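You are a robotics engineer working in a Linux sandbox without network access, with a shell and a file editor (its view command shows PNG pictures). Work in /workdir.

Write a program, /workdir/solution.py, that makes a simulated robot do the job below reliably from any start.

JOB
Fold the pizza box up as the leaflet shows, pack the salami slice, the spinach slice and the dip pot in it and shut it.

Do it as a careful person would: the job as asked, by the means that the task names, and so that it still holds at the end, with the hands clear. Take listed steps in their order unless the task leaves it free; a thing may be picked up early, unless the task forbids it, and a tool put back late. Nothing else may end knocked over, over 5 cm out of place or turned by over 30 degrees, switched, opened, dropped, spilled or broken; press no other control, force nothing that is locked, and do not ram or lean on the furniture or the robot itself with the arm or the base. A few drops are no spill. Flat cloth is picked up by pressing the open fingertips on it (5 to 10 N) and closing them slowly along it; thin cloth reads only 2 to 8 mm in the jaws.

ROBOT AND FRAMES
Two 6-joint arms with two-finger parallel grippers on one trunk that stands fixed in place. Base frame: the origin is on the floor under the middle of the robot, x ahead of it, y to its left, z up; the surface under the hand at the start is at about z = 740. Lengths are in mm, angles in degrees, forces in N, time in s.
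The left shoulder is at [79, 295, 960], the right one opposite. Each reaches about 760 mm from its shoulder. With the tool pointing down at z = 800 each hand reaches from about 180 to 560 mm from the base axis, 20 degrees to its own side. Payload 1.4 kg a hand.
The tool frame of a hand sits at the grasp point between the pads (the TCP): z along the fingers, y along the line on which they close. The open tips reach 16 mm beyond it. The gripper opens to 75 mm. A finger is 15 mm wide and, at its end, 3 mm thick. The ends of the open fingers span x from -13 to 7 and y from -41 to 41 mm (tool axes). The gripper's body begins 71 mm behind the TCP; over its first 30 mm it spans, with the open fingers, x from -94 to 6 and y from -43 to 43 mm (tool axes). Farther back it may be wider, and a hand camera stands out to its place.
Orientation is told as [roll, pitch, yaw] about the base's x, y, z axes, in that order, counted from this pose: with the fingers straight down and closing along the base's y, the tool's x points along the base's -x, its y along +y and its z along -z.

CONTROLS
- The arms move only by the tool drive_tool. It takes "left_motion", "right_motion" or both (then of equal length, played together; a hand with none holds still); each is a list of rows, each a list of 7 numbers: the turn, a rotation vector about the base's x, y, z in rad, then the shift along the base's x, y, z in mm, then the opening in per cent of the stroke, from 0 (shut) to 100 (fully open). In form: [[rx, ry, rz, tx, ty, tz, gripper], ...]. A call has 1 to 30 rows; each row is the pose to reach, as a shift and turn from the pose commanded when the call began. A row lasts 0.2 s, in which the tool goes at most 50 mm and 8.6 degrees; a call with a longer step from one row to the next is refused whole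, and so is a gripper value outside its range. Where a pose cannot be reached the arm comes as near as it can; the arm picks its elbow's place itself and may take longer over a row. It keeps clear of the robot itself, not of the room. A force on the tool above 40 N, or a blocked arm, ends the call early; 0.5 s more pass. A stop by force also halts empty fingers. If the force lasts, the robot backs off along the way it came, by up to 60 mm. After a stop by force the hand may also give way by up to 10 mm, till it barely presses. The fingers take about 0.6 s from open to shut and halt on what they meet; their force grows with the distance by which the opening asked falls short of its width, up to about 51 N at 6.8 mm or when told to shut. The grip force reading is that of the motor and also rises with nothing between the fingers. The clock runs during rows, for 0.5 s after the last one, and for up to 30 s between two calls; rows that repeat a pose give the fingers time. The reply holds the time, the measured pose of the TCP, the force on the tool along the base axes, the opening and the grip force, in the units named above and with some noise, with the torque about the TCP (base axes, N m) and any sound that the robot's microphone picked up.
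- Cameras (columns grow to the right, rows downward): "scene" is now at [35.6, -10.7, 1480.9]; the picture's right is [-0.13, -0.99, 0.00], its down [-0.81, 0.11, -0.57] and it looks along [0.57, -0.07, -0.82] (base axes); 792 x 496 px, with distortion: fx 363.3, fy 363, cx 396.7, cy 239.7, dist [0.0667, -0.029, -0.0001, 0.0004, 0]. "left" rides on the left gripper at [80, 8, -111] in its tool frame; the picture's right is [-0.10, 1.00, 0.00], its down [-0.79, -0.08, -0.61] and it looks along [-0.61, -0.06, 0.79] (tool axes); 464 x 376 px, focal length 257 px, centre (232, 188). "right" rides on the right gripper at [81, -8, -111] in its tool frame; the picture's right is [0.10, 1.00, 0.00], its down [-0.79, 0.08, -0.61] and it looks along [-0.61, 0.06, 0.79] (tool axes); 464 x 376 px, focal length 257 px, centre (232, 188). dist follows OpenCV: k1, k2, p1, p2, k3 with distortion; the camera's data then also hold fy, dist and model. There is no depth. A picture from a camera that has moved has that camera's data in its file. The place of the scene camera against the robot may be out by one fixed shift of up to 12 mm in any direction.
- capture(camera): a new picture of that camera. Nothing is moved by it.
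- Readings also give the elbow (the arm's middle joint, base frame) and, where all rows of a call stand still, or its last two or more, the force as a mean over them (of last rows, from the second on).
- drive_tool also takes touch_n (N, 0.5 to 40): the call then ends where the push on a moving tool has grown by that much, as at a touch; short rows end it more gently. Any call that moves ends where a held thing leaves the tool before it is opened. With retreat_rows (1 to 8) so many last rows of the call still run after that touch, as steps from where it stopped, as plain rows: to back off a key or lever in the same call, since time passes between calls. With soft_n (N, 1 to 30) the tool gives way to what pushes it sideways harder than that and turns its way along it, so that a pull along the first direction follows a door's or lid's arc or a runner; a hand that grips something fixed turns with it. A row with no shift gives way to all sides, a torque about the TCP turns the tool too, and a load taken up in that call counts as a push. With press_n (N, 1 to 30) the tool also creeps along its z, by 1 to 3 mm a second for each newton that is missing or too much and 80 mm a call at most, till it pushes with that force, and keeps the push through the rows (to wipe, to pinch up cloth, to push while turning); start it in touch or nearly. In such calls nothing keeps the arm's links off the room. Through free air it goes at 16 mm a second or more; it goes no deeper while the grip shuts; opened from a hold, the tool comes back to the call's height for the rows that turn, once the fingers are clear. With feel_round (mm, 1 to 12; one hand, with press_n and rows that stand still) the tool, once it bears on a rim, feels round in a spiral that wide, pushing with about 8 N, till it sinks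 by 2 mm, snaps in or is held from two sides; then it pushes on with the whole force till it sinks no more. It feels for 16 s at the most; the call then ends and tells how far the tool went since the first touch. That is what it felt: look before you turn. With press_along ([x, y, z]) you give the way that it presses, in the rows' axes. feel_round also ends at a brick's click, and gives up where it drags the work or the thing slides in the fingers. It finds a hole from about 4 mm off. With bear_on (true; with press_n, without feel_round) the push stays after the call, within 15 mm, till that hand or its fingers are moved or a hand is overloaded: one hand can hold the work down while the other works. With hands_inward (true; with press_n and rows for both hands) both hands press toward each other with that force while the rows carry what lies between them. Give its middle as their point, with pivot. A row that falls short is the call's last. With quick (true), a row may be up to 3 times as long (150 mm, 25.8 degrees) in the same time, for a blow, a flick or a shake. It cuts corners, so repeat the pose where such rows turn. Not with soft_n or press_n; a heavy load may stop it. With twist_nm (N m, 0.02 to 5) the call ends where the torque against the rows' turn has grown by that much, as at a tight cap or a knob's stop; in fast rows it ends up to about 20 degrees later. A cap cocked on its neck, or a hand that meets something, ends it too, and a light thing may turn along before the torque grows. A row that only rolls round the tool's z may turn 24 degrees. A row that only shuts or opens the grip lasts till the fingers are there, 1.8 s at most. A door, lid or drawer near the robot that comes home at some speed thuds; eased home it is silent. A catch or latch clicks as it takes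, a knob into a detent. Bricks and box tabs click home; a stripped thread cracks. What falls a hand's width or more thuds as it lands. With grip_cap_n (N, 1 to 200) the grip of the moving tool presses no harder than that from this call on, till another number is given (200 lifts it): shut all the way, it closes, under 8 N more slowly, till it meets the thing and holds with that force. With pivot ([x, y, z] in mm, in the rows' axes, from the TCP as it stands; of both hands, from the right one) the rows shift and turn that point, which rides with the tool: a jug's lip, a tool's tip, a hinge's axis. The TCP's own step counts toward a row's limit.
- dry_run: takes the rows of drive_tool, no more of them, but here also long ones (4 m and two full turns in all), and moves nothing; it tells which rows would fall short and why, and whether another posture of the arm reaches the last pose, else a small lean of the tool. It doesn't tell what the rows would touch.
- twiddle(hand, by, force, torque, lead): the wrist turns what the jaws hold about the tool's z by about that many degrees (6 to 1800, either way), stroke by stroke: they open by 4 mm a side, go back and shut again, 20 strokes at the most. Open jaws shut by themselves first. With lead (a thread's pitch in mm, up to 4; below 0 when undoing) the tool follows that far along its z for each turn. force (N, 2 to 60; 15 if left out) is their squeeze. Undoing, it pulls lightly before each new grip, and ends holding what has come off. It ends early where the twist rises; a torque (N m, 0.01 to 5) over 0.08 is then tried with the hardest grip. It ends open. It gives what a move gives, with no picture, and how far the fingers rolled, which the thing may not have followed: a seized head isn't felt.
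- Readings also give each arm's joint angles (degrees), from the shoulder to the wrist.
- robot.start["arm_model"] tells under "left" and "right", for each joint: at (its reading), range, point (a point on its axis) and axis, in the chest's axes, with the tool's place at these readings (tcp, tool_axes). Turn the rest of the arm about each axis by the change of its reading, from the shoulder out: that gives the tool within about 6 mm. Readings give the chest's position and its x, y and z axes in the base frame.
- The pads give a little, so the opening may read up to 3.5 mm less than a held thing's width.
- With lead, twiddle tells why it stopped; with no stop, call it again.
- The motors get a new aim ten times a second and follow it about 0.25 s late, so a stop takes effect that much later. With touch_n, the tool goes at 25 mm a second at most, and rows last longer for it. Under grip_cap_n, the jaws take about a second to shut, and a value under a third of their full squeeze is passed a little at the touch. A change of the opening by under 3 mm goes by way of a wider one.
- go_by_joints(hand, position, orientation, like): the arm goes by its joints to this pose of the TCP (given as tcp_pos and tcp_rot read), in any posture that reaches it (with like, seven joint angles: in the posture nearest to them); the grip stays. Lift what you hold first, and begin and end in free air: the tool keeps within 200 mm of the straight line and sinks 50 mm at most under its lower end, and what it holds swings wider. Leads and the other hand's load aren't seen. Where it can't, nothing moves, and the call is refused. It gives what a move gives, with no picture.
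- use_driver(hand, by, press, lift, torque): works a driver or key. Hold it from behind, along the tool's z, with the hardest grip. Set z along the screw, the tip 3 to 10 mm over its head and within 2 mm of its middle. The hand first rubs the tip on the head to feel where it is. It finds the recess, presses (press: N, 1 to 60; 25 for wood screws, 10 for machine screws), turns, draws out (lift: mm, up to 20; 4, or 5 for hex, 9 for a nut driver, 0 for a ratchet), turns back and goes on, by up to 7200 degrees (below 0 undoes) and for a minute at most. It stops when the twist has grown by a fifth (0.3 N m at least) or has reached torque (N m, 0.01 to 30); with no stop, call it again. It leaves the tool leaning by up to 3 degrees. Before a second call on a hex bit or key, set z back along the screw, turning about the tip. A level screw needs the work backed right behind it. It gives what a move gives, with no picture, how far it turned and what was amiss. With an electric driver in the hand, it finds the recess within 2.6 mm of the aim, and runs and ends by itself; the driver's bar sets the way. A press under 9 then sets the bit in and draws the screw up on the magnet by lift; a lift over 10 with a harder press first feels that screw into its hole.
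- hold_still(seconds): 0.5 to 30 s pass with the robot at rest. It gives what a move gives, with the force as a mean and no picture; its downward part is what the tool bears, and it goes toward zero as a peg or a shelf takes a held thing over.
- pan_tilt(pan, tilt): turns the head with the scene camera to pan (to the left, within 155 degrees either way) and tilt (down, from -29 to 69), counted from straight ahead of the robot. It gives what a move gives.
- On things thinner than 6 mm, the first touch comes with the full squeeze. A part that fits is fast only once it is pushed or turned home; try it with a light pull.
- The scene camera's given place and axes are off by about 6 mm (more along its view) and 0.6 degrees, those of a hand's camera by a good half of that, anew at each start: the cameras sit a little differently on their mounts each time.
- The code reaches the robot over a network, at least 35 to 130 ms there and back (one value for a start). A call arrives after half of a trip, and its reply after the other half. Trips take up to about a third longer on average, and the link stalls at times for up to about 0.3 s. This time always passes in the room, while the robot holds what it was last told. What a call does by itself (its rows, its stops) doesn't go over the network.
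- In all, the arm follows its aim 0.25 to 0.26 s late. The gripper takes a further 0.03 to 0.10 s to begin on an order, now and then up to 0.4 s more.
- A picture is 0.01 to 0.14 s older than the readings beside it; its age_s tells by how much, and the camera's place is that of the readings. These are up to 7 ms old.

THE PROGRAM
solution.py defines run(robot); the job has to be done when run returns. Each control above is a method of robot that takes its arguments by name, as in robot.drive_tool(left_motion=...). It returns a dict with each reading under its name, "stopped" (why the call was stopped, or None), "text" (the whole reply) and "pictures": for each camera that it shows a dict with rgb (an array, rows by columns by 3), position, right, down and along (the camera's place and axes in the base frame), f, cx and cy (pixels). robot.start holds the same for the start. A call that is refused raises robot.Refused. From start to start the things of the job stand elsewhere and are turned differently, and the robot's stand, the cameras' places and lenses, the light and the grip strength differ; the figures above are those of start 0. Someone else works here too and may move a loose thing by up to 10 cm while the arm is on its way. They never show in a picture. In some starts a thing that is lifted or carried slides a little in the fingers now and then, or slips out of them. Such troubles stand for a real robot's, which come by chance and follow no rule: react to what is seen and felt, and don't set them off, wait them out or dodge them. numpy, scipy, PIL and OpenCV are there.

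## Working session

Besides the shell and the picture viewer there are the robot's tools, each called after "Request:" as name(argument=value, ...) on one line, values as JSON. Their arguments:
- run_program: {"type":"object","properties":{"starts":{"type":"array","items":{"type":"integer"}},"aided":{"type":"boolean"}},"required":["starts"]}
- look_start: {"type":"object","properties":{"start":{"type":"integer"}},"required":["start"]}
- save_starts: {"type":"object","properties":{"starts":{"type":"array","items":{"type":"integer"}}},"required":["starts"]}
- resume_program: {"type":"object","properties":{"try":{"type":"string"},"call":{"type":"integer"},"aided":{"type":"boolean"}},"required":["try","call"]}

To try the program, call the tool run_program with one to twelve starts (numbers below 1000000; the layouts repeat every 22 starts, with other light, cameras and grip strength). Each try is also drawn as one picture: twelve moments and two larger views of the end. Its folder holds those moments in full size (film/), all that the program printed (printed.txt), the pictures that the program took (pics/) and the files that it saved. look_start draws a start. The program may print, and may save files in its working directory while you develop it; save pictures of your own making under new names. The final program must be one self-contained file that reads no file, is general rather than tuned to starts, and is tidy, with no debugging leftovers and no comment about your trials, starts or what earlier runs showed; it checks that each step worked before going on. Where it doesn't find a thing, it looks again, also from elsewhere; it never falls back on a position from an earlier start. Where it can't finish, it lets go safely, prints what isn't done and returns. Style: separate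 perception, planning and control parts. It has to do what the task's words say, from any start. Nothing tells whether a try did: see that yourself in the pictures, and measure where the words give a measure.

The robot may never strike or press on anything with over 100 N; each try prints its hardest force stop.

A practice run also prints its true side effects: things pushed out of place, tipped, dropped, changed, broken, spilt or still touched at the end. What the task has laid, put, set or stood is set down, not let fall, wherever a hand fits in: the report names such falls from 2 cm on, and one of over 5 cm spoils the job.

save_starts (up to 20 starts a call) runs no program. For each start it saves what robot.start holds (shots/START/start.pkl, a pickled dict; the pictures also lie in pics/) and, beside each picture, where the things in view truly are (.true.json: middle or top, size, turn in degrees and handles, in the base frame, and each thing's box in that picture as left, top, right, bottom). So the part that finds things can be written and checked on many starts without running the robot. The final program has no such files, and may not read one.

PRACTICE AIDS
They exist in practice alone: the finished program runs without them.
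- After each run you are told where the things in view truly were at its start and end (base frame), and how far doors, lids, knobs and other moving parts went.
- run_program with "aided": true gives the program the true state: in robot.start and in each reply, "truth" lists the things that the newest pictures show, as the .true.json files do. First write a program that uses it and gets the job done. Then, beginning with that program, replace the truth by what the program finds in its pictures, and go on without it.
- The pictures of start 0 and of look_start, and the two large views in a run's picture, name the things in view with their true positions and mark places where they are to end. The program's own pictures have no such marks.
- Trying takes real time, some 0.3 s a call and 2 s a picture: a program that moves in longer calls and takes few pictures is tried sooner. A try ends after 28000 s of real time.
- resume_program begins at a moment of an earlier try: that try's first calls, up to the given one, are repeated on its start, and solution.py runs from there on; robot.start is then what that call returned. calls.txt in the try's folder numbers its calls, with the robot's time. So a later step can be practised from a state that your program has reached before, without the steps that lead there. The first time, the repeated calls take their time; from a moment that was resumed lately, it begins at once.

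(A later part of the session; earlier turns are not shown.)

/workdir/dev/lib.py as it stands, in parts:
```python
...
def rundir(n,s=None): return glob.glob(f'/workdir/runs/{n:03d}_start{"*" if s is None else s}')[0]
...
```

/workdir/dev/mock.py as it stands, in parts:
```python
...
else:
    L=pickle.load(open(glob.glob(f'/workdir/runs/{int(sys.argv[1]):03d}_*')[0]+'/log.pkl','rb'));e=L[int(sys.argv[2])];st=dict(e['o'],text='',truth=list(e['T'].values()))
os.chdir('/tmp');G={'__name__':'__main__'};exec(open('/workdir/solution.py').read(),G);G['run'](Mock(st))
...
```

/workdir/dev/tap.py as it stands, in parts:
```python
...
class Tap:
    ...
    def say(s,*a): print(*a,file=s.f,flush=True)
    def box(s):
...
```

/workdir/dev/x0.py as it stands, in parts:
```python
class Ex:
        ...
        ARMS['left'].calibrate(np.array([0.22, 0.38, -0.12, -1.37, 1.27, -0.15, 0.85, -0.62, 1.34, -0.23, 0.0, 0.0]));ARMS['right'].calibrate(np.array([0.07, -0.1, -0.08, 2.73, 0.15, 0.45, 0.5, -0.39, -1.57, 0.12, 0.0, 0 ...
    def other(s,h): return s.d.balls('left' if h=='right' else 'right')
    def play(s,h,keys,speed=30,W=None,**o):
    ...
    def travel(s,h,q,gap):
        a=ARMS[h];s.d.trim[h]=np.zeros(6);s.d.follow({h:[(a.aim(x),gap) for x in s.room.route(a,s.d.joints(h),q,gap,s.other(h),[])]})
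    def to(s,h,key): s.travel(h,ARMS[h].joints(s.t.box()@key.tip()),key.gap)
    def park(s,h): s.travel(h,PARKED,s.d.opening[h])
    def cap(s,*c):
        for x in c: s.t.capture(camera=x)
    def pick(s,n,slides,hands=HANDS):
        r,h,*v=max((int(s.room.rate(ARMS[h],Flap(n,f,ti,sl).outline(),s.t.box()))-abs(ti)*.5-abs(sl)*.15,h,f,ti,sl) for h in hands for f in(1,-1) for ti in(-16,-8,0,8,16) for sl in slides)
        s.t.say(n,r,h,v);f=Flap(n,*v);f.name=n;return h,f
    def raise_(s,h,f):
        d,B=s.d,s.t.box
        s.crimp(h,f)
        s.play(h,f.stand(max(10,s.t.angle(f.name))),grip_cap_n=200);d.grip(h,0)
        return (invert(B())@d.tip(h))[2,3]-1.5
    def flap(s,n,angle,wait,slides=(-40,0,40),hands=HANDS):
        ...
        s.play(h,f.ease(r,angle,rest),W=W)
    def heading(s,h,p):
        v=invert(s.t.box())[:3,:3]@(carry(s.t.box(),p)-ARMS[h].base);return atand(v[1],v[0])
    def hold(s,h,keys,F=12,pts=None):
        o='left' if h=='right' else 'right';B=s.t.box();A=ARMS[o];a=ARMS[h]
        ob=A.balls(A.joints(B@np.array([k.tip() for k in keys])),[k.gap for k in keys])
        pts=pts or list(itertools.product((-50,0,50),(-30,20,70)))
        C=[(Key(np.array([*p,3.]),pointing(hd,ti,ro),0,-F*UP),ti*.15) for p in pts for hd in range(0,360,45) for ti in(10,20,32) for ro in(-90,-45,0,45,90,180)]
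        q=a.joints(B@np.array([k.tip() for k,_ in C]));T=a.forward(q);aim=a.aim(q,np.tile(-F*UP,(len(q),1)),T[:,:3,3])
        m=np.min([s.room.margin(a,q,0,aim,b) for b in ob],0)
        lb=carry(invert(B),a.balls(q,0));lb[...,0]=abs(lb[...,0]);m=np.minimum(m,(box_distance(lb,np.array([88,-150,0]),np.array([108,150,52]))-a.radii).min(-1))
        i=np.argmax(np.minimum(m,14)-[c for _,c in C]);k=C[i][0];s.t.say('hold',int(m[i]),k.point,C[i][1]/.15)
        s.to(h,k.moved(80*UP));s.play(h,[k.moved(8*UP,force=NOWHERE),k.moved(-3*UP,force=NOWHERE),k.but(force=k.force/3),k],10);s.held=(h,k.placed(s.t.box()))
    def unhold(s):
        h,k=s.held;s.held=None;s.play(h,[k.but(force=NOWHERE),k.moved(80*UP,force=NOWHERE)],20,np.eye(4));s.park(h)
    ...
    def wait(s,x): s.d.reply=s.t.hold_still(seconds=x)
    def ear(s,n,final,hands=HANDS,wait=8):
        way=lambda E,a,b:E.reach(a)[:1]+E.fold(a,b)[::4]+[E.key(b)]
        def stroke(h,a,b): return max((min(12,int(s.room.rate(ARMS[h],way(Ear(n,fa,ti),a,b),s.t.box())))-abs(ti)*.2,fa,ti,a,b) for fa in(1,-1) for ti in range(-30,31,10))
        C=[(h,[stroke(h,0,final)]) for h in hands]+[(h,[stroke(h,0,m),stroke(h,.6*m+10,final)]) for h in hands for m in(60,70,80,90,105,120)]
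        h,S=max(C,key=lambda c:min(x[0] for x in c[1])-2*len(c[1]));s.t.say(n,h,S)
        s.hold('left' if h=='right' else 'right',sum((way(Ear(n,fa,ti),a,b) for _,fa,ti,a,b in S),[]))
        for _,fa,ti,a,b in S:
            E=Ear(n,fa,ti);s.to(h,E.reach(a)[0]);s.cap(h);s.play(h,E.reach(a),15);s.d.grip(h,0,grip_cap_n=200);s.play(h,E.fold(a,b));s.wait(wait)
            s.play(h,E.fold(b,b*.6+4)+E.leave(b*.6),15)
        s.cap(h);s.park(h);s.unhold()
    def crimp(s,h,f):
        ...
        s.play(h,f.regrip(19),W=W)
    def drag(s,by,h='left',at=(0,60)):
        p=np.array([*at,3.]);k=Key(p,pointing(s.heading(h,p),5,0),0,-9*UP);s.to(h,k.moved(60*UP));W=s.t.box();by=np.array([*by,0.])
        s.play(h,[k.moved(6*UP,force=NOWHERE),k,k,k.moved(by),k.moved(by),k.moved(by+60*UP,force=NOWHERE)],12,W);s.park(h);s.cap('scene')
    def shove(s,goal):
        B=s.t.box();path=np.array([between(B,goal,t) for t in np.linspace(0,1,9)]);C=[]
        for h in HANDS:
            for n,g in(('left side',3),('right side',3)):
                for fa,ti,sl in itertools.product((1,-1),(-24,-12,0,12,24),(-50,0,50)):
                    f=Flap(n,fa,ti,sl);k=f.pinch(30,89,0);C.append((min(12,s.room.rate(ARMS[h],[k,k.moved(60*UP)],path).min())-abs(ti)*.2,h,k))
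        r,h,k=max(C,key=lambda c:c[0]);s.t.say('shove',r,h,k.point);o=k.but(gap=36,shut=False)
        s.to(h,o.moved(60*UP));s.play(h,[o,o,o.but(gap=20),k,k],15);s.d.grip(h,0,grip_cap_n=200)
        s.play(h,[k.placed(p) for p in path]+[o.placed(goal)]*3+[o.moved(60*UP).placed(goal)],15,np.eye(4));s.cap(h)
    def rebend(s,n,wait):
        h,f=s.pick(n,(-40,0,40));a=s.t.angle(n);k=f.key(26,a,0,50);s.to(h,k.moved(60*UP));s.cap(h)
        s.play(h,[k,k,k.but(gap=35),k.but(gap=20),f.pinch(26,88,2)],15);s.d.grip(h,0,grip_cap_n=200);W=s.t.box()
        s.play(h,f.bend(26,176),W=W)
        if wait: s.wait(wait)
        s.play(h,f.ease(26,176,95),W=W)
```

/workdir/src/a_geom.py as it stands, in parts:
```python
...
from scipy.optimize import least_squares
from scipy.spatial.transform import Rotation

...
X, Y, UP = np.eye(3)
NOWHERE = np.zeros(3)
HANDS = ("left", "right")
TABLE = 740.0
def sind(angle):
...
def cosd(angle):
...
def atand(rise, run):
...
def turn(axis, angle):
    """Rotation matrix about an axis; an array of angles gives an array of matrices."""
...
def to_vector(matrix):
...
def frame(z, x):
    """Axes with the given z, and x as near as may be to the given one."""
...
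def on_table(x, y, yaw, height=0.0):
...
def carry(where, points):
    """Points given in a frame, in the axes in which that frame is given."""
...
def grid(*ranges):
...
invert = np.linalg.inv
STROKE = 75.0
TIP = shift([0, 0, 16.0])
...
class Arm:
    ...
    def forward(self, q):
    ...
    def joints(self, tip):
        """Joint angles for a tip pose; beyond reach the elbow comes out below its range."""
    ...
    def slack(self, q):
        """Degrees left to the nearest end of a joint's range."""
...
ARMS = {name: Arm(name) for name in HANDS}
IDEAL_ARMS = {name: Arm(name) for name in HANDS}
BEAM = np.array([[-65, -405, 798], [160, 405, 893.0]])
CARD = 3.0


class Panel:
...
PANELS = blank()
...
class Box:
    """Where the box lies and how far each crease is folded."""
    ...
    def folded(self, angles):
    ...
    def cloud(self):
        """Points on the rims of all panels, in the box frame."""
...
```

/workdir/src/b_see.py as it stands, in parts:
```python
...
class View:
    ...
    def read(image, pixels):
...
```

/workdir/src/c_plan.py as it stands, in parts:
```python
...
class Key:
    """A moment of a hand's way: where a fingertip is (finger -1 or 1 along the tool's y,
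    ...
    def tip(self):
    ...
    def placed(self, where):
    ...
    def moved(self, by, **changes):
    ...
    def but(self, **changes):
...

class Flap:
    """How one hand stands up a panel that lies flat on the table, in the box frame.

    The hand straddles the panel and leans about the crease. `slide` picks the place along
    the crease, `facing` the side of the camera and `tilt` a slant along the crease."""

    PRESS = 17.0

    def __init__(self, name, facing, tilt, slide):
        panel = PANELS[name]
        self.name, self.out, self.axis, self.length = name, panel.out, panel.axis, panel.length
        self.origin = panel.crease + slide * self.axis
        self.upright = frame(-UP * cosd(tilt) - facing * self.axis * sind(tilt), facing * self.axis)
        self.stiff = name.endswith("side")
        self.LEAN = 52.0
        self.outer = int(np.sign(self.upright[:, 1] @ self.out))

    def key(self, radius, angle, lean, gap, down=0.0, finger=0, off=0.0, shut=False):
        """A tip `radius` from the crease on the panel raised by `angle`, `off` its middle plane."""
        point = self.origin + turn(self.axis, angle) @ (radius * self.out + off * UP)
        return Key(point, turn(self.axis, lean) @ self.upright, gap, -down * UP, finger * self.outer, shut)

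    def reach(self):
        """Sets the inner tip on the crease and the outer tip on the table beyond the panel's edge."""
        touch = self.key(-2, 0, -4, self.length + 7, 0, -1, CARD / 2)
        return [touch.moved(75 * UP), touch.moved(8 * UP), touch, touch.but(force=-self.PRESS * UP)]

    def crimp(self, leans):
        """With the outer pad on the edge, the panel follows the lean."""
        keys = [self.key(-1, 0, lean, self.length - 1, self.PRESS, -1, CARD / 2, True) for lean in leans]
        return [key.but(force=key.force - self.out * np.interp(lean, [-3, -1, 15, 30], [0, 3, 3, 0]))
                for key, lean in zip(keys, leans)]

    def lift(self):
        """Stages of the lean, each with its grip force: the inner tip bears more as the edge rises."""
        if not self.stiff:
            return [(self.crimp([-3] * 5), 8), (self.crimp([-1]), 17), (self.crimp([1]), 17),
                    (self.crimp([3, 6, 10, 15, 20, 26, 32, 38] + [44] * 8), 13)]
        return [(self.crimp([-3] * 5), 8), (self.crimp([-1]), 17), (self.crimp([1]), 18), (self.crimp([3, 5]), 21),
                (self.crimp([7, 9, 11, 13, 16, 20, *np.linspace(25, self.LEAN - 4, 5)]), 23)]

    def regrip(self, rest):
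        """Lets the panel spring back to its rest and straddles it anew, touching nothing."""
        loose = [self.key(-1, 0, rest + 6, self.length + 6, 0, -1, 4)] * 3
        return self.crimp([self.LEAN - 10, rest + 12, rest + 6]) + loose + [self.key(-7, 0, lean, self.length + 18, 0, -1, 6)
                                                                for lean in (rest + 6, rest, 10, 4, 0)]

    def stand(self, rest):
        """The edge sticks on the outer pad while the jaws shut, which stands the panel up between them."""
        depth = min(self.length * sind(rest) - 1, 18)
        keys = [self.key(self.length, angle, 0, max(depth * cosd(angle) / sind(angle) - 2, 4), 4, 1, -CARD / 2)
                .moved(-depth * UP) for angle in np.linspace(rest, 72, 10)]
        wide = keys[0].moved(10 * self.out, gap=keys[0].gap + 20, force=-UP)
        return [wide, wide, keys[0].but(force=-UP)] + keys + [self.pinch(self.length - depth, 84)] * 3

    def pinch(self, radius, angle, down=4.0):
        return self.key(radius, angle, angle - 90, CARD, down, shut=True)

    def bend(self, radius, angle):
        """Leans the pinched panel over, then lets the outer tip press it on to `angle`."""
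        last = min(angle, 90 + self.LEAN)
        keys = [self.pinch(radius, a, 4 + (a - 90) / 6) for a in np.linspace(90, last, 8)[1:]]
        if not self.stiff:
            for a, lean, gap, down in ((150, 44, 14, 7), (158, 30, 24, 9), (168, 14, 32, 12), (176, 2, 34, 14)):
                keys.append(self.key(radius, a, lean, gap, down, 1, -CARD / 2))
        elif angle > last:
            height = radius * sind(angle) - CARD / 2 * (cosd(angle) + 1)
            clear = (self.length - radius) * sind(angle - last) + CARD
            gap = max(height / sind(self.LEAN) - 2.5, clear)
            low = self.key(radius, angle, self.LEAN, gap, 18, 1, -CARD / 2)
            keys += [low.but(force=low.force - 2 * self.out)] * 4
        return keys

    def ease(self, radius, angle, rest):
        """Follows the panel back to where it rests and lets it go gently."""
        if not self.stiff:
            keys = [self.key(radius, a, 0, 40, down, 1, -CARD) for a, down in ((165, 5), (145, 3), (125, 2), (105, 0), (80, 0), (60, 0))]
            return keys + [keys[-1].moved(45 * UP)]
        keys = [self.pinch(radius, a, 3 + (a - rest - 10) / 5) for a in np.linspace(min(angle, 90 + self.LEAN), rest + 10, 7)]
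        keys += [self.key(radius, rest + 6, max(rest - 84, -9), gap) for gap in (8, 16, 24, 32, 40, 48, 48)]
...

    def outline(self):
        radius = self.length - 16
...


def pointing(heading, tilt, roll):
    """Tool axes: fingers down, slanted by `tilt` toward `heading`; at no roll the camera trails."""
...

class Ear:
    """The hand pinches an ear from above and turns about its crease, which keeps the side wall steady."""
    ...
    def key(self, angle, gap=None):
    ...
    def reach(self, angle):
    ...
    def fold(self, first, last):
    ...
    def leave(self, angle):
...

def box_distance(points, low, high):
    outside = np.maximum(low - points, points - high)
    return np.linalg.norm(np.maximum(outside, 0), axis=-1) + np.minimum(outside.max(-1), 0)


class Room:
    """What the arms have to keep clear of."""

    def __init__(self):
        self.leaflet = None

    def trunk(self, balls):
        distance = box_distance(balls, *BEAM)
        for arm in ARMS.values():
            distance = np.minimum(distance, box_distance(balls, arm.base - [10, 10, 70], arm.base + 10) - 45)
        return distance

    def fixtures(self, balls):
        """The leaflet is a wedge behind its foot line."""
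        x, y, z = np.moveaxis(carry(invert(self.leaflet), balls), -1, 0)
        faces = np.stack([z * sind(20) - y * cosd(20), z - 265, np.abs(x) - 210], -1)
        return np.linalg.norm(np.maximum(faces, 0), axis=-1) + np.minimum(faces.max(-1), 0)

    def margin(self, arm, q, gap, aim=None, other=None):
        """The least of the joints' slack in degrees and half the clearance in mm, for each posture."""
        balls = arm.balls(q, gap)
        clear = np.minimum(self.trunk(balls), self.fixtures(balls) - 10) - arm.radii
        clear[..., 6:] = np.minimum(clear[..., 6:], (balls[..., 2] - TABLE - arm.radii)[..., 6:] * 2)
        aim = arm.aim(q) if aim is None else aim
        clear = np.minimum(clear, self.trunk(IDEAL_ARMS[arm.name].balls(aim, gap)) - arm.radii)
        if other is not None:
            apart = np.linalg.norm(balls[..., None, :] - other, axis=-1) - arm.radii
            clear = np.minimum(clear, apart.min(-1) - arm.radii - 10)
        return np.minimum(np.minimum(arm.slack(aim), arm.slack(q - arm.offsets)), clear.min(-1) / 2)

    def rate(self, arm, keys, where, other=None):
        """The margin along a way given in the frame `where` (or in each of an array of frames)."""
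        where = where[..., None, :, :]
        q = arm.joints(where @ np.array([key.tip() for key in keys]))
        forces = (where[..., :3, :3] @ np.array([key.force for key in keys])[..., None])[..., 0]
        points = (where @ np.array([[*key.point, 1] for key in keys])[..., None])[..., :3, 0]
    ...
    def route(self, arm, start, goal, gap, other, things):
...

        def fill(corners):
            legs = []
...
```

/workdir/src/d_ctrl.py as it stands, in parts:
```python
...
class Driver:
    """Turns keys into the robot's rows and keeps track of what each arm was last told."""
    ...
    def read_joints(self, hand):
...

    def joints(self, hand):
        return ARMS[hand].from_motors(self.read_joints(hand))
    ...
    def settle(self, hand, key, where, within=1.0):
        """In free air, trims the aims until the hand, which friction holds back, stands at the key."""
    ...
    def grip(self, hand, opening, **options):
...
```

```bash
cd /workdir; python3 - <<'E'
s=open('src/c_plan.py').read()
a=s.index('def box_distance')
s=s[:a]+'''def box_distance(points, low, high):
    outside = np.maximum(low - points, points - high)
    return np.linalg.norm(np.maximum(outside, 0), axis=-1) + np.minimum(outside.max(-1), 0)


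def clearance(middles, radii, obstacles):
    """The least distance from each set of balls to obstacles given as rows of x, y, z and radius."""
    if not len(obstacles):
        return np.full(middles.shape[:-2], np.inf)
    distances = (cdist(middles.reshape(-1, 3), obstacles[:, :3]) - obstacles[:, 3]).min(1)
    return (distances.reshape(middles.shape[:-1]) - radii).min(-1)


def obstacles_of(middles, radii=0.0):
    return np.concatenate([middles, (middles[..., 0] * 0 + radii)[..., None]], -1).reshape(-1, 4)


def postures(arm, keys, where):
    """Joint angles, motor aims and gaps for keys given in the frame `where` (or in each of many frames)."""
    q = arm.joints(where[..., None, :, :] @ np.array([key.tip() for key in keys]))
    forces = np.array([key.force for key in keys]) @ np.swapaxes(where[..., :3, :3], -1, -2)
    return q, arm.aim(q, forces, carry(where, [key.point for key in keys])), np.array([key.gap for key in keys])


class Room:
    """What the arms and the box have to keep clear of."""

    def __init__(self):
        self.leaflet = self.table_edge = self.board = None

    @staticmethod
    def trunk(balls):
        distance = box_distance(balls, *BEAM)
        for arm in ARMS.values():
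            distance = np.minimum(distance, box_distance(balls, arm.base - [10, 10, 70], arm.base + 10) - 45)
        return distance

    def fixtures(self, balls):
        """The leaflet is a wedge behind its foot line."""
        if self.leaflet is None:
            return np.inf
        x, y, z = np.moveaxis(carry(invert(self.leaflet), balls), -1, 0)
        faces = np.stack([z * sind(20) - y * cosd(20), z - 265, np.abs(x) - 210], -1)
        return np.linalg.norm(np.maximum(faces, 0), axis=-1) + np.minimum(faces.max(-1), 0)

    def margin(self, arm, q, aim, gap, others=()):
        """The least of the joints' slack in degrees and half the clearance in mm, for each posture."""
        balls = arm.balls(q, gap)
        clear = np.minimum(self.trunk(balls), self.fixtures(balls) - 6)
        clear = np.minimum(clear, self.trunk(IDEAL_ARMS[arm.name].balls(aim, gap))) - arm.radii
        clear[..., 6:] = np.minimum(clear[..., 6:], (balls[..., 2] - TABLE - arm.radii)[..., 6:] * 2)
        clear = np.minimum(clear.min(-1), clearance(balls, arm.radii, others))
        return np.minimum(np.minimum(arm.slack(aim), arm.slack(q - arm.offsets)), clear / 2)

    def rate(self, hand, keys, places, others=()):
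        """The margin along a way, for each of the frames in which it may be given."""
        arm = ARMS[hand]
        margins = arm.slack(arm.joints(places[:, None] @ np.array([key.tip() for key in keys]))).min(-1)
        some = margins > 0
        if some.any():
            q, aim, gaps = postures(arm, keys, places[some])
            smooth = np.abs(np.diff(q[..., 5], axis=-1)).max(-1, initial=0) < 120
            margins[some] = np.where(smooth, self.margin(arm, q, aim, gaps, others).min(-1), -50)
        return margins

    def space(self, box, places, needs):
        """How far, at each place, the box keeps from the things about it, and `needs` lie on the table."""
        rim = box.cloud()
        rim = carry(places, rim[::3])
        room = -carry(invert(self.leaflet), rim)[..., 1]
        room = np.minimum(room, box_distance(carry(invert(self.board), rim)[..., :2], -BOARD / 2, BOARD / 2))
        return np.minimum(room.min(-1), carry(invert(self.table_edge) @ places, needs)[..., 1].min(-1))

    def route(self, arm, start, goal, gap, others):
        """A way by the joints through free air, above the table's things and clear of `others`."""
        def margins(q):
            over = (arm.balls(q, gap)[..., 2] - TABLE - 45 - arm.radii).min(-1)
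            return np.minimum(self.margin(arm, q, arm.aim(q), gap, others), over / 2)

'''+s[s.index('        def fill(corners):'):]+'''AMPLE, ENOUGH = 10.0, 2.0


@dataclass
class Option:
    """One way to do a step: the hand, its move, some keys that outline it, and how unwelcome it is."""
    hand: str
    move: object
    keys: list
    cost: float = 0.0
    hold: Key = None
    margin: float = -np.inf

    def score(self):
        return min(self.margin, AMPLE) - self.cost - 20 * (self.margin < ENOUGH)


def other_hand(hand):
    return HANDS[hand == "left"]


def standing(*boxes):
    """Obstacle points on those parts of the box that stand up from the table, in the box frame."""
    points = np.unique(np.vstack([box.cloud() for box in boxes]).round(), axis=0)
    return points[points[:, 2] > 12]


def hand_room(hand, keys, points, first=6):
    """How far the hand, from its ball number `first` on, keeps from points at each key."""
    shape = ARMS[hand].shape[first:]
    middles = np.array([carry(key.tip(), shape[:, :3] + key.gap * shape[:, 4:] * Y) for key in keys])
    return clearance(middles, shape[:, 3], obstacles_of(points))


def holds(force, spots, walls):
    """Ways for shut fingertips to press on one of the spots, clear of the walls."""
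    keys = [Key(np.array(spot, float), pointing(heading, tilt, roll), 0, -force * UP) for spot in spots
            for heading in range(0, 360, 45) for tilt in (8, 20, 32) for roll in (-90, -45, 0, 45, 90, 180)]
    return [key for key, room in zip(keys, hand_room("left", keys, walls, 0)) if room > 12]


def best_hold(room, hand, keys, where, others):
    """The best of the pressing keys and its margin."""
    arm = ARMS[hand]
    q, aim, gaps = postures(arm, keys, where)
    margins = np.minimum(arm.slack(aim), AMPLE)
    some = margins > 0
    margins[some] = np.minimum(room.margin(arm, q[some], aim[some], gaps[some], others), AMPLE + 4)
    best = np.argmax(margins - [8 * np.hypot(*key.axes[:2, 2]) for key in keys])
    return keys[best], margins[best]


def choose(room, options, where, hold_keys=None):
    """The best option for the box as it lies, with a hold for the other hand where one is wanted."""
    options = [replace(option, margin=room.rate(option.hand, option.keys, where[None])[0]) for option in options]
    options.sort(key=Option.score, reverse=True)
    if not hold_keys:
        return options[0]
    best = replace(options[0], margin=-np.inf)
    for option in options[:14]:
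        if option.score() > best.score() and option.margin > 0:
            arm = ARMS[option.hand]
            q, _, gaps = postures(arm, option.keys, where)
            swept = obstacles_of(arm.balls(q, gaps), arm.radii)
            option.hold, margin = best_hold(room, other_hand(option.hand), hold_keys, where, swept)
            option.margin = min(option.margin, margin)
            best = max(best, option, key=Option.score)
    return best
'''
open('src/c_plan.py','w').write(s)
s=open('src/a_geom.py').read()
s=s.replace("from scipy.spatial.transform","from scipy.spatial.distance import cdist\nfrom scipy.spatial.transform").replace("CARD = 3.0\n","CARD = 3.0\nBOARD = np.array([140, 250.0])\n")
open('src/a_geom.py','w').write(s)
s=open('dev/x0.py').read()
s=s.replace("def other(s,h): return s.d.balls('left' if h=='right' else 'right')","def other(s,h): return obstacles_of(s.d.balls(other_hand(h)),ARMS[h].radii)\n    def B(s): return Box(s.t.box()).folded({n:s.t.T[n]['now'] for n in PANELS if n in s.t.T})")
s=s.replace("q,gap,s.other(h),[])","q,gap,np.vstack([s.other(h),obstacles_of(carry(s.t.box(),standing(s.B())),4)]))")
a=s.index("    def pick(");b=s.index("    def raise_")
s=s[:a]+'''    def pick(s,n,slides,hands=HANDS):
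        W=standing(s.B().folded({n:0}));O=[Option(h,f,f.outline(),abs(ti)*.4+abs(sl)*.08) for h in hands for fa in(1,-1) for ti in(-16,-8,0,8,16) for sl in slides for f in[Flap(n,fa,ti,sl)]]
        o=choose(s.room,[o for o in O if hand_room(o.hand,o.keys,W).min()>4],s.t.box());s.t.say(n,o.margin,o.hand,o.cost);return o.hand,o.move
'''+s[b:]
a=s.index("    def hold(");b=s.index("    def unhold")
s=s[:a]+'''    def hold(s,h,k):
        s.to(h,k.moved(80*UP));s.play(h,[k.moved(8*UP,force=NOWHERE),k.moved(-3*UP,force=NOWHERE),k.but(force=k.force/3),k],10);s.held=(h,k.placed(s.t.box()))
'''+s[b:]
a=s.index("    def ear(");b=s.index("    def crimp")
s=s[:a]+'''    def ear(s,n,final,hands=HANDS,wait=8):
        way=lambda E,a,b:E.reach(a)[:1]+E.fold(a,b)[::4]+[E.key(b)]
        H=holds(12,grid((-50,0,50),(-45,0,45),[3]),standing(*[s.B().folded({n:a}) for a in(0,90,final)]))
        def stroke(a,b): return a,b,choose(s.room,[Option(h,E,way(E,a,b),abs(ti)*.2) for h in hands for fa in(1,-1) for ti in range(-30,31,10) for E in[Ear(n,fa,ti)]],s.t.box(),H)
        S=max([[stroke(0,final)]]+[[stroke(0,m),stroke(.55*m,final)] for m in(70,95,120)],key=lambda c:min(x[2].score() for x in c)-4*len(c))
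        for a,b,o in S:
            h,E=o.hand,o.move;s.t.say(n,a,b,h,o.margin,o.cost);s.hold(other_hand(h),o.hold)
            s.to(h,E.reach(a)[0]);s.cap(h);s.play(h,E.reach(a),15);s.d.grip(h,0,grip_cap_n=200);s.play(h,E.fold(a,b));s.wait(wait)
            s.play(h,E.fold(b,b*.6+4)+E.leave(b*.6),15);s.cap(h);s.park(h);s.unhold()
'''+s[b:]
s=s.replace("s.room.rate(ARMS[h],[k,k.moved(60*UP)],path)","s.room.rate(h,[k,k.moved(60*UP)],path)")
open('dev/x0.py','w').write(s)
E
cd dev; cat > x1.py <<'E'
def main(t):
    e=Ex(t);d=e.d;e.cap('scene','left')
    for n,a in(('left side',89),('right side',89),('front wall',89),('wall top',85),('inner wall',94),('left front ear',90),('right front ear',90)): t.T.setdefault(n,{'now':a})
    e.shove(on_table(424,-8,19));e.park('right');e.cap('scene')
    if 'Mock' in str(t.r): t.T['pizza box'].update(centre=[422,-8,741],yaw=19)
    e.flap('lid flap',176,3,(-25,0,25),['left']);e.cap('left')
    e.flap('left lid wing',176,1,(-25,0,25),['left']);e.cap('left')
    e.rebend('right lid wing',1);e.cap('left');e.park('left');e.cap('scene')
    e.ear('left back ear',148);e.ear('right back ear',148);e.cap('scene')
E
./mk x0 x1; time python3 mock.py 52 8 | tail -20; sed -n '185,188p' ../runs/052_start2/calls.txt
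```

```text
89 ARMS CLOSE 4
shove 12.0 left [-92.02357219   0.          31.49543085]
 lid flap 10.737025031030129 left 5.2
 left lid wing 5.336336249563033 left 0.0
 right lid wing 12.618931223904635 left 0.0
 left back ear 0 70 left 14.0 0.0
 left back ear 38.5 148 left 9.723012274513614 0.0
 right back ear 0 148 left 12.992922162987767 0.0
 mock done
185 494.0 s drive_tool
186 494.1 s capture
187 495.0 s drive_tool
188 495.1 s capture
real	0m3.899s
user	0m3.756s
sys	0m0.325s
```

Request:
resume_program(try="047_start2", call=178, aided=true)

```text
start 2: the program ran to its end; ended at 482 s after 3 calls; force stops 0; side effects: none; picture: runs/054_start2/film.png
truly, at the start (base frame, mm): pizza box middle [393.0, 113.0, 741.0], turned 47.0 degrees; salami slice middle [577.0, -106.0, 760.0], turned -117.0 degrees; pizza box inside top [391.0, 114.0, 743.0], turned 47.0 degrees; spinach slice middle [655.0, -151.0, 760.0], turned -123.0 degrees; dip pot middle [734.0, -191.0, 762.0], turned -110.0 degrees; pizza box left front ear middle [402.0, -56.0, 741.0], turned to -0.0 degrees (shut 90.0, open 0.0); pizza box left back ear middle [225.0, 111.0, 741.0], turned to 0.0 degrees (shut 90.0, open 0.0); pizza box left side middle [313.0, 28.0, 741.0], turned to 0.0 degrees (shut 90.0, open 0.0); pizza box back wall middle [304.0, 196.0, 741.0], turned to -0.0 degrees (shut 90.0, open 0.0); pizza box left lid wing middle [144.0, 200.0, 741.0], turned to 0.0 degrees (shut 90.0, open 0.0); pizza box inner wall middle [521.0, -8.0, 741.0], turned to 0.0 degrees (shut 90.0, open 0.0); pizza box wall top middle [501.0, 10.0, 741.0], turned to -0.0 degrees (shut 90.0, open 0.0); pizza box front wall middle [481.0, 30.0, 741.0], turned to -0.0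 degrees (shut 90.0, open 0.0); pizza box lid middle [220.0, 275.0, 741.0], turned to 0.0 degrees (shut 90.0, open 0.0); pizza box right back ear middle [384.0, 280.0, 741.0], turned to 0.0 degrees (shut 90.0, open 0.0); pizza box right side middle [472.0, 197.0, 741.0], turned to 0.0 degrees (shut 90.0, open 0.0)
truly, at the end (base frame, mm): pizza box middle [386.0, -12.0, 742.0], turned 17.0 degrees; salami slice middle [577.0, -106.0, 760.0], turned -117.0 degrees; pizza box inside top [386.0, -11.0, 743.0], turned 17.0 degrees; spinach slice middle [655.0, -151.0, 760.0], turned -123.0 degrees; dip pot middle [734.0, -191.0, 762.0], turned -110.0 degrees; pizza box left front ear middle [353.0, -120.0, 767.0], turned to 89.6 degrees (shut 90.0, open 0.0); pizza box left side middle [298.0, -39.0, 766.0], turned to 89.0 degrees (shut 90.0, open 0.0); pizza box wall top middle [413.0, -102.0, 791.0], turned to 85.1 degrees (shut 90.0, open 0.0); pizza box inner wall middle [412.0, -98.0, 767.0], turned to 94.0 degrees (shut 90.0, open 0.0); pizza box front wall middle [414.0, -105.0, 766.0], turned to 89.4 degrees (shut 90.0, open 0.0); pizza box back wall middle [351.0, 104.0, 741.0], turned to -0.0 degrees (shut 90.0, open 0.0); pizza box left back ear middle [263.0, 77.0, 766.0], turned to -0.7 degrees (shut 90.0, open 0.0); pizza box right side middle [474.0, 14.0, 766.0], turned to 89.1 degrees (shut 90.0, open 0.0); pizza box right back ear middle [442.0, 130.0, 766.0], turned to -5.0 degrees (shut 90.0, open 0.0); pizza box lid middle [318.0, 215.0, 741.0], turned to 0.0 degrees (shut 90.0, open 0.0); pizza box right lid wing middle [403.0, 244.0, 761.0], turned to 81.1 degrees (shut 90.0, open 0.0)
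truly, parts that move: pizza box left front ear turns from 90 (shut) to 0 (open) degrees: -0 at the start, -0 to 89.6 on the way, 89.6 at the end; pizza box left back ear turns from 90 (shut) to 0 (open) degrees: 0 at the start, -0.7 to 0 on the way, -0.7 at the end; pizza box left side turns from 90 (shut) to 0 (open) degrees: 0 at the start, 0 to 89 on the way, 89 at the end; pizza box back wall turns from 90 (shut) to 0 (open) degrees: -0 at the start, -0 to -0 on the way, -0 at the end; pizza box left lid wing turns from 90 (shut) to 0 (open) degrees: 0 at the start, 0 to 0 on the way, 0 at the end; pizza box inner wall turns from 90 (shut) to 0 (open) degrees: 0 at the start, 0 to 94 on the way, 94 at the end; pizza box wall top turns from 90 (shut) to 0 (open) degrees: -0 at the start, -0 to 85.1 on the way, 85.1 at the end; pizza box front wall turns from 90 (shut) to 0 (open) degrees: -0 at the start, -0 to 89.4 on the way, 89.4 at the end
```

```bash
cd /workdir/dev; ./lg | grep -E "=|^[a-zA-Z/]|heard|reach"
```

```text
/workdir/runs/054_start2
0 pb=386,-12,17 rlw=81 lfe=90 ls=89 wt=85 iw=94 fw=89 rbe=-5
shove 12.0 left [-92.02357219   0.          31.49543085]
3 l g36/0 F0,1,-1 @-8,61,127 rs=89 rfe=90 left hand out of reach, approached as far as the arm can: row 9 (row 9: the arm would meet the other arm; short by 14.0 mm and 1.0 degrees)
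TROUBLE a move ended early: out of reach
```

```bash
cd /workdir/dev; sed -i "s/    e.shove(on_table(424/    e.park('right');e.shove(on_table(424/" x1.py; ./mk x0 x1; python3 mock.py 54 0 | head -3
```

```text
90 ARMS CLOSE 4
shove 12.0 left [-92.02357219   0.          31.49543085]
 lid flap 10.737025031030129 left 5.2
```

Request:
resume_program(try="047_start2", call=178, aided=true)

```text
start 2: the program ran to its end; ended at 652 s after 84 calls; force stops 0; side effects: pizza box is still touched; pizza box left back ear is still touched; picture: runs/055_start2/film.png
truly, at the start (base frame, mm): pizza box middle [393.0, 113.0, 741.0], turned 47.0 degrees; salami slice middle [577.0, -106.0, 760.0], turned -117.0 degrees; pizza box inside top [391.0, 114.0, 743.0], turned 47.0 degrees; spinach slice middle [655.0, -151.0, 760.0], turned -123.0 degrees; dip pot middle [734.0, -191.0, 762.0], turned -110.0 degrees; pizza box left front ear middle [402.0, -56.0, 741.0], turned to -0.0 degrees (shut 90.0, open 0.0); pizza box left back ear middle [225.0, 111.0, 741.0], turned to 0.0 degrees (shut 90.0, open 0.0); pizza box left side middle [313.0, 28.0, 741.0], turned to 0.0 degrees (shut 90.0, open 0.0); pizza box back wall middle [304.0, 196.0, 741.0], turned to -0.0 degrees (shut 90.0, open 0.0); pizza box left lid wing middle [144.0, 200.0, 741.0], turned to 0.0 degrees (shut 90.0, open 0.0); pizza box inner wall middle [521.0, -8.0, 741.0], turned to 0.0 degrees (shut 90.0, open 0.0); pizza box wall top middle [501.0, 10.0, 741.0], turned to -0.0 degrees (shut 90.0, open 0.0); pizza box front wall middle [481.0, 30.0, 741.0], turned to -0.0 degrees (shut 90.0, open 0.0); pizza box lid middle [220.0, 275.0, 741.0], turned to 0.0 degrees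 (shut 90.0, open 0.0); pizza box right back ear middle [384.0, 280.0, 741.0], turned to 0.0 degrees (shut 90.0, open 0.0); pizza box right side middle [472.0, 197.0, 741.0], turned to 0.0 degrees (shut 90.0, open 0.0)
truly, at the end (base frame, mm): pizza box middle [421.0, -16.0, 742.0], turned 22.0 degrees; salami slice middle [577.0, -106.0, 760.0], turned -117.0 degrees; pizza box inside top [421.0, -15.0, 744.0], turned 22.0 degrees; spinach slice middle [655.0, -151.0, 760.0], turned -123.0 degrees; dip pot middle [734.0, -191.0, 762.0], turned -110.0 degrees; pizza box left back ear middle [325.0, 22.0, 768.0], turned to 141.9 degrees (shut 90.0, open 0.0); pizza box inner wall middle [455.0, -100.0, 767.0], turned to 94.3 degrees (shut 90.0, open 0.0); pizza box front wall middle [457.0, -107.0, 766.0], turned to 89.4 degrees (shut 90.0, open 0.0); pizza box right side middle [507.0, 17.0, 767.0], turned to 88.9 degrees (shut 90.0, open 0.0); pizza box wall top middle [456.0, -104.0, 791.0], turned to 84.9 degrees (shut 90.0, open 0.0); pizza box left side middle [336.0, -51.0, 767.0], turned to 88.9 degrees (shut 90.0, open 0.0); pizza box back wall middle [376.0, 96.0, 743.0], turned to -0.8 degrees (shut 90.0, open 0.0); pizza box left lid wing middle [245.0, 172.0, 760.0], turned to 70.7 degrees (shut 90.0, open 0.0); pizza box right back ear middle [464.0, 130.0, 768.0], turned to -4.9 degrees (shut 90.0, open 0.0); pizza box lid middle [333.0, 204.0, 742.0], turned to -0.1 degrees (shut 90.0, open 0.0); dark wooden board middle [653.0, -149.0, 745.0], turned -120.0 degrees
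truly, parts that move: pizza box left front ear turns from 90 (shut) to 0 (open) degrees: -0 at the start, -0 to 89.9 on the way, 89.9 at the end; pizza box left back ear turns from 90 (shut) to 0 (open) degrees: 0 at the start, -0.7 to 141.9 on the way, 141.9 at the end; pizza box left side turns from 90 (shut) to 0 (open) degrees: 0 at the start, 0 to 89 on the way, 88.9 at the end; pizza box back wall turns from 90 (shut) to 0 (open) degrees: -0 at the start, -0.8 to 0.1 on the way, -0.8 at the end; pizza box left lid wing turns from 90 (shut) to 0 (open) degrees: 0 at the start, 0 to 89.9 on the way, 70.7 at the end; pizza box inner wall turns from 90 (shut) to 0 (open) degrees: 0 at the start, 0 to 94.3 on the way, 94.3 at the end; pizza box wall top turns from 90 (shut) to 0 (open) degrees: -0 at the start, -0 to 85.1 on the way, 84.9 at the end; pizza box front wall turns from 90 (shut) to 0 (open) degrees: -0 at the start, -0 to 89.4 on the way, 89.4 at the end
```

```bash
cd /workdir/dev; ./lg | grep -E "=|^[a-zA-Z/]|heard|reach"
```

```text
/workdir/runs/055_start2
0 pb=386,-12,17 rlw=81 lfe=90 ls=89 wt=85 iw=94 fw=89 rbe=-5
3 r g36/0 F1,-1,1 @-145,-255,324 rs=89 rfe=90
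shove 12.0 left [-92.02357219   0.          31.49543085]
5 l g2/51 F-1,1,0 @-91,-2,36 pb=389,-10,17
7 l g36/0 F-1,2,-2 @-86,-1,92 pb=420,-8,19
lid flap 11.066736905141894 left 5.2
19 l g40/8 F-1,1,16 @-19,349,2 pb=419,-7,19
20 l g40/14 F-2,5,17 @-19,348,2 lf=2
21 l g39/14 F0,5,18 @-19,348,3 lf=4
22 l g37/10 F0,1,17 @-19,339,16 lf=47
23 l g58/0 F4,-1,-2 @-23,351,8 lf=22
24 l g2/51 F3,-1,5 @-20,332,30 lf=83
26 l g33/0 F3,4,13 @-19,310,6 pb=421,-5,20 lf=97
27 lf=96
28 l g39/0 F0,-1,-2 @-18,344,70 pb=425,-23,20 lf=73
left lid wing 5.8045049706028635 left 0.0
36 l g39/6 F-1,-1,17 @-107,249,1 pb=424,-23,20
37 l g39/14 F-5,0,16 @-106,248,2 llw=2
38 l g39/14 F-4,0,16 @-106,248,3 llw=4
39 l g0/1 F3,-1,14 @-86,247,2 pb=424,-24,20
40 l g48/0 F1,-2,-1 @-108,248,9 pb=424,-23,20
44 l g39/9 F-2,0,17 @-105,253,2 pb=423,-24,21
45 l g39/15 F-5,0,15 @-104,252,2 llw=6
46 l g39/14 F-5,1,16 @-103,252,3 llw=8
47 l g37/13 F-1,1,18 @-99,250,15 pb=423,-24,20 llw=50
48 l g59/0 F1,-1,0 @-109,250,8 pb=423,-23,20 llw=24
49 l g3/14 F1,0,2 @-91,250,27 pb=424,-23,20 lf=72 llw=82
51 l g34/0 F-6,1,17 @-74,251,5 pb=425,-23,20 llw=90
53 l g40/0 F1,0,-2 @-104,240,65 pb=429,-16,17 llw=71
right lid wing 9.780184488529734 left 0.0
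57 l g2/51 F-1,2,3 @89,249,33 pb=430,-15,17 rlw=88
59 l g34/1 F1,1,9 @51,250,4 pb=429,-16,17 rlw=171
61 l g40/0 F0,0,-2 @101,250,69 pb=426,-18,19 rlw=96
left back ear 0 70 left 14.0 0.0
70 l g3/51 F1,1,1 @-89,131,34 pb=425,-17,20
71 l g2/51 F2,-2,0 @-56,105,36 r g0/39 F1,1,12 @-48,-46,2 pb=423,-16,21/1 lbe=70
73 l g32/0 F1,-2,0 @-66,122,87 r g0/39 F0,-1,11 @-47,-46,1 pb=422,-16,21 lbe=40
77 r g0/38 F2,2,0 @-196,-229,325 rlw=95
left back ear 38.5 148 left 9.680426179700909 0.0
83 l g2/51 F0,0,0 @-74,114,38 lbe=38
84 l g2/51 F0,4,0 @-73,69,40 r g0/38 F-1,-1,13 @50,-48,1 pb=421,-16,22 lbe=142 left hand out of reach, approached as far as the arm can: row 17 (row 17: the arm would meet the other arm; short by 3.0 mm and 6.0 degrees)
TROUBLE a move ended early: out of reach
```

```bash
cd /workdir/dev; cat > s7.py <<'E'
from lib import *
for R,n in((55,-1),(54,-1)):
  L=pickle.load(open(rundir(R)+'/log.pkl','rb'));d=Driver.__new__(Driver);d.reply=L[n]['o'];r=ARMS['left'].radii
  ql,qr=d.read_joints('left'),d.read_joints('right');print(ql,qr);A=ARMS['right']
  for q in(qr,A.aim(qr,-12*UP,A.forward(qr)[:3,3])):
    D=cdist(d.balls('left'),A.balls(q,0))-r-r[:,None];print(D.min(),np.unravel_index(D.argmin(),D.shape))
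E
python3 s7.py; python3 mont.py 2 .8 ../runs/055_start2/film/*1[12]*.png 2>&1 | tail -1; ls ../runs/055_start2/film ../runs/055_start2/pics | grep png | tr '\n' ' '
```

```text
[45.88 41.89 89.6  47.23 92.85 15.69] [26.86 55.22 75.05 31.46 77.36  7.43]
3.3679245300691463 (np.int64(30), np.int64(33))
-6.571512157756686 (np.int64(30), np.int64(34))
[ 43.7   34.66  80.92  61.57  90.83 -28.78] [ 32.45  16.05 118.96  41.04  89.73 106.9 ]
4.895057092243206 (np.int64(30), np.int64(30))
18.477086996414513 (np.int64(14), np.int64(30))
(512, 320)
00_479s.png 01_479s.png 02_479s.png 03_495s.png 04_521s.png 05_549s.png 06_549s.png 07_580s.png 08_592s.png 09_624s.png 10_624s.png 11_652s.png 228_left.png 229_scene.png 230_left.png 236_left.png 238_scene.png 240_left.png 258_left.png 260_left.png 284_left.png 286_left.png 293_left.png 295_scene.png 299_left.png 306_left.png 313_left.png 
```

View /tmp/a.png

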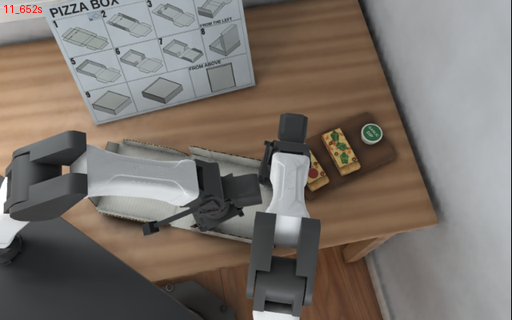

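```bash
cd /workdir; cp src/c_plan.py dev/c_plan_old.txt; python3 - <<'E'
s=open('src/c_plan.py').read()
a=s.index('class Flap:');b=s.index('def pointing(')
s=s[:a]+'''class Flap:
    """How one hand folds up a panel whose neighbour lies flat on the table, in the box frame.

    The inner fingertip pins the neighbour down like the point of a compass. The outer finger takes
    the panel's edge along as the jaws close and the hand leans over. `slide` picks the place along
    the crease, `facing` the side of the camera and `tilt` a slant along the crease."""

    def __init__(self, name, facing, tilt, slide):
        panel = PANELS[name]
        self.out, self.axis, self.length = panel.out, panel.axis, panel.length
        self.origin = panel.crease + slide * self.axis
        self.upright = frame(-UP * cosd(tilt) - facing * self.axis * sind(tilt), facing * self.axis)
        self.inner = -int(np.sign(self.upright[:, 1] @ self.out))
        self.stiff = name.endswith("side")
        self.lean, self.press = (40.0, 21.0) if self.stiff else (28.0, 14.0)

    def key(self, inset, lean, gap, down=0.0, inward=0.0, shut=False):
        """The inner tip on the card, `inset` inside the crease."""
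        point = self.origin - inset * self.out + (CARD / 2 + 3 * sind(max(lean, 0))) * UP
        return Key(point, turn(self.axis, lean) @ self.upright, gap, -down * UP - inward * self.out, self.inner, shut)

    def hover(self):
        return self.key(18, 0, STROKE).moved(85 * UP)

    def straddle(self, lean):
        """The inner tip by the crease and the outer tip on the table beyond the flat panel's edge."""
        return self.key(4, lean, self.length + 8.5)

    def crimp(self, first):
        """Stages, each with its grip force, that squeeze the flat panel's edge and lift it by friction."""
        def keys(*leans):
            return [self.key(1, lean, self.length, 17, np.interp(lean, [-3, -1, 15, 30], [0, 3, 3, 0]), True)
                    for lean in leans]

        press = [self.straddle(first), self.straddle(first).but(force=-17 * UP)]
        rise = keys(7, 9, 11, 13, 16, *np.arange(20, self.lean + 1, 4))
        stages = [press, keys(*[first + 1] * 5), keys(-1), keys(1), keys(3, 5), rise]
        return list(zip(stages, (8, 8, 17, 18, 21, 23) if self.stiff else (8, 8, 14, 14, 11, 11)))

    def reach(self, angle):
        """The jaws astride the panel that rests at `angle`."""
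        return self.key(min(44, STROKE - 5 - self.length * cosd(angle)), -2, STROKE)

    def stroke(self, first, last):
        """Takes the panel from its rest on to `last`, or as far as it goes before its edge would have to slip."""
        inset = min(44, STROKE - 5 - self.length * cosd(first)) - 2
        keys, lean, depth = [], -2.0, None
        for angle in np.linspace(first, last, int((last - first) / 6) + 2):
            across, rise = inset + self.length * cosd(angle), self.length * sind(angle) - CARD
            depth = depth or rise * cosd(lean) - across * sind(lean)
            rolling = atand(rise, across) - np.degrees(np.arcsin(min(depth / np.hypot(across, rise), 1)))
            if rolling > self.lean + 1 and angle < self.lean + 62:
                break
            lean = min(max(lean, rolling, (angle - 80) / 40 * self.lean), self.lean)
            gap = across * cosd(lean) + rise * sind(lean) - 3
            if gap < 0:
                break
            if angle > lean + 90:
                gap = (inset * sind(angle) + CARD * cosd(angle)) / sind(angle - lean)
            keys.append(self.key(inset, lean, gap, self.press, self.press / 7 * sind(angle)))
        touch = self.reach(first)
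        return [touch, touch.but(force=-self.press * UP), keys[0], *keys]

    def release(self, stroke):
        """Lets the panel spring back while the inner tip still holds the box."""
        last = stroke[-1]
        inset = min((self.origin - last.point) @ self.out, 42)
        keys = [self.key(inset, lean, gap, self.press * down) for lean, gap, down in
                np.linspace([self.lean, min(last.gap + 5, STROKE), 1], [0, STROKE, 0.5], 9)]
        return keys + [self.key(inset, 0, STROKE), self.key(inset - 2, 0, STROKE).moved(15 * UP), self.hover()]

    def outline(self):
        stroke = self.stroke(60, 160)
        return [self.hover(), self.straddle(-4), self.key(1, -1, self.length, 17, 3), self.key(44, 0, STROKE, self.press),
                self.key(1, self.lean, self.length, 17), self.key(18, self.lean, 60, self.press, 3), stroke[13], stroke[-1]]


'''+s[b:]
s=s.replace('''        balls = arm.balls(q, gap)
        clear = np.minimum(self.trunk(balls), self.fixtures(balls) - 6)
        clear = np.minimum(clear, self.trunk(IDEAL_ARMS[arm.name].balls(aim, gap))) - arm.radii
        clear[..., 6:] = np.minimum(clear[..., 6:], (balls[..., 2] - TABLE - arm.radii)[..., 6:] * 2)
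        clear = np.minimum(clear.min(-1), clearance(balls, arm.radii, others))
''','''        both = bulk(arm, q, aim, gap)
        clear = np.minimum(self.trunk(both).min(0), self.fixtures(both[0]) - 6) - arm.radii
        clear[..., 6:] = np.minimum(clear[..., 6:], (both[0, ..., 2] - TABLE - arm.radii)[..., 6:] * 2)
        clear = np.minimum(clear.min(-1), clearance(both, arm.radii, others).min(0) - 3)
''')
s=s.replace('''class Room:''','''def bulk(arm, q, aim, gap):
    """The arm's balls where it is, and where the robot's own collision check takes it to be."""
    return np.stack([arm.balls(q, gap), IDEAL_ARMS[arm.name].balls(aim, gap)])


class Room:''')
s=s.replace('''            q, _, gaps = postures(arm, option.keys, where)
            swept = obstacles_of(arm.balls(q, gaps), arm.radii)
''','''            swept = obstacles_of(bulk(arm, *postures(arm, option.keys, where)), arm.radii)
''')
open('src/c_plan.py','w').write(s)
s=open('dev/x0.py').read()
a=s.index("    def raise_");b=s.index("    def heading")
s=s[:a]+'''    def flap(s,n,angle,wait,least,slides=(-40,0,40),hands=HANDS):
        h,f=s.pick(n,slides,hands);d=s.d;s.to(h,f.hover())
        for k in range(7):
            s.cap(h);a=s.t.angle(n);W=s.t.box();s.t.say('REST',a)
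            if a>=least: break
            k0=f.straddle(-4) if a<9 else f.reach(a);d.trim[h]=np.zeros(6)
            s.play(h,[k0.moved(55*UP),k0.moved(8*UP)],20,grip_cap_n=200);d.settle(h,k0.moved(8*UP),W)
            if a<9:
                for ks,c in f.crimp(-4): s.play(h,ks,W=W,grip_cap_n=c)
            else:
                ks=f.stroke(a,angle)
                for i in range(0,len(ks),9): s.play(h,ks[i:i+9],W=W)
                if ks[-1].gap<30 and wait: s.wait(wait)
            s.play(h,f.release(ks),W=W)
'''+s[b:]
a=s.index("    def crimp(");b=s.index("    def drag")
s=s[:a]+s[b:]
s=s[:s.index("    def rebend")]
s=s.replace("k=f.pinch(30,89,0)","k=Key(f.origin+30*UP,f.upright,3,shut=True)")
s=s.replace("obstacles_of(s.d.balls(other_hand(h)),ARMS[h].radii)","obstacles_of(bulk(ARMS[other_hand(h)],s.d.joints(other_hand(h)),s.d.aim(other_hand(h)),s.d.gap(other_hand(h))),ARMS[h].radii)")
open('dev/x0.py','w').write(s)
s=open('src/d_ctrl.py').read()
s=s.replace('''    def joints(self, hand):''','''    def aim(self, hand):
        return IDEAL_ARMS[hand].joints(self.told[hand] @ TIP)

    def joints(self, hand):''')
open('src/d_ctrl.py','w').write(s)
E
cd dev; cat > x1.py <<'E'
def main(t):
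    e=Ex(t);d=e.d;e.cap('scene','left')
    for n,a in(('left side',89),('right side',89),('front wall',89),('wall top',85),('inner wall',94),('left front ear',90),('right front ear',90),('lid flap',72),('left lid wing',71),('right lid wing',96)): t.T.setdefault(n,{'now':a})
    e.flap('lid flap',172,3,90,(-25,0,25),['left'])
    e.flap('left lid wing',168,1,85,(-25,0,25),['left']);e.park('left');e.cap('scene')
    e.ear('left back ear',148);e.ear('right back ear',148);e.cap('scene')
E
./mk x0 x1; python3 mock.py 55 62 | tail -20 | grep -v REST; sed -n '238,242p' ../runs/055_start2/calls.txt
```

```text
238 587.0 s hold_still
239 589.2 s drive_tool
240 589.3 s capture
241 592.3 s drive_tool
242 592.5 s captureTraceback (most recent call last):
  File "/workdir/dev/mock.py", line 26, in <module>
    os.chdir('/tmp');G={'__name__':'__main__'};exec(open('/workdir/solution.py').read(),G);G['run'](Mock(st))
                                                                                           ~~~~~~~~^^^^^^^^^^
  File "<string>", line 963, in run
  File "<string>", line 933, in __init__
  File "<string>", line 940, in note
KeyError: 'name'
```

```bash
cd /workdir/dev; sed -i "s/truth=list(e\['T'\].values()))/truth=[dict(v,name=k) for k,v in e['T'].items()])/" mock.py; sed -i "s/,('lid flap',72),('left lid wing',71),('right lid wing',96)/,('right lid wing',81)/; s/e.park('left');e.cap('scene')/e.flap('right lid wing',168,1,85,(-25,0,25),['left']);e.park('left');e.cap('scene')/" x1.py; ./mk x0 x1; python3 mock.py 55 9 | grep -v REST; python3 mock.py 55 62 | grep -v REST | head -3; sed -n '185,188p' ../runs/055_start2/calls.txt; python3 - <<'E'
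from lib import *
for n,A in(('left side',(19,38,60)),('lid flap',(10,16,28,45))):
  f=Flap(n,1,0,0)
  for a in A: print(n,a,round((f.origin-f.reach(a).point)@f.out),[(round(k.gap),round(to_vector(k.axes@f.upright.T)@f.axis)) for k in f.stroke(a,160)[3::2]])
E
```

```text
lid flap 12.600504765359716 left 0.0
 left lid wing 10.58949124942437 left 0.0
 right lid wing 13.718156440661808 left 0.0
 left back ear 0 95 left 5.485949064721552 2.0
 left back ear 52.25000000000001 148 left 11.37266578059748 2.0
 right back ear 0 148 left 12.06155588407497 0.0
 mock done
lid flap 14.369095958779607 left 0.0
 left lid wing 13.503952770217847 left 0.0
 right lid wing 15.505359459520186 left 0.0
185 494.1 s drive_tool
186 494.2 s capture
187 495.0 s drive_tool
188 495.1 s capture
left side 19 23 [(65, -2), (63, 6), (60, 14), (57, 22), (54, 30), (50, 39)]
left side 38 31 [(64, -2), (61, 4), (56, 11), (52, 17), (46, 22), (40, 28), (32, 32), (26, 39), (20, 40), (16, 40)]
left side 60 44 [(62, -2), (56, 2), (48, 5), (45, 15), (42, 27), (36, 39), (30, 40), (24, 40), (17, 40)]
lid flap 10 31 [(65, -2), (64, 5), (62, 11), (59, 18), (56, 25)]
lid flap 16 32 [(65, -2), (63, 4), (61, 11), (58, 17), (54, 24)]
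lid flap 28 35 [(64, -2), (62, 4), (59, 9), (55, 15), (50, 20), (45, 25), (39, 28), (31, 28), (27, 28), (23, 28), (19, 28), (14, 28)]
lid flap 45 42 [(64, -2), (60, 2), (55, 7), (50, 10), (43, 13), (37, 16), (35, 24), (31, 28), (26, 28), (21, 28), (14, 28)]
```

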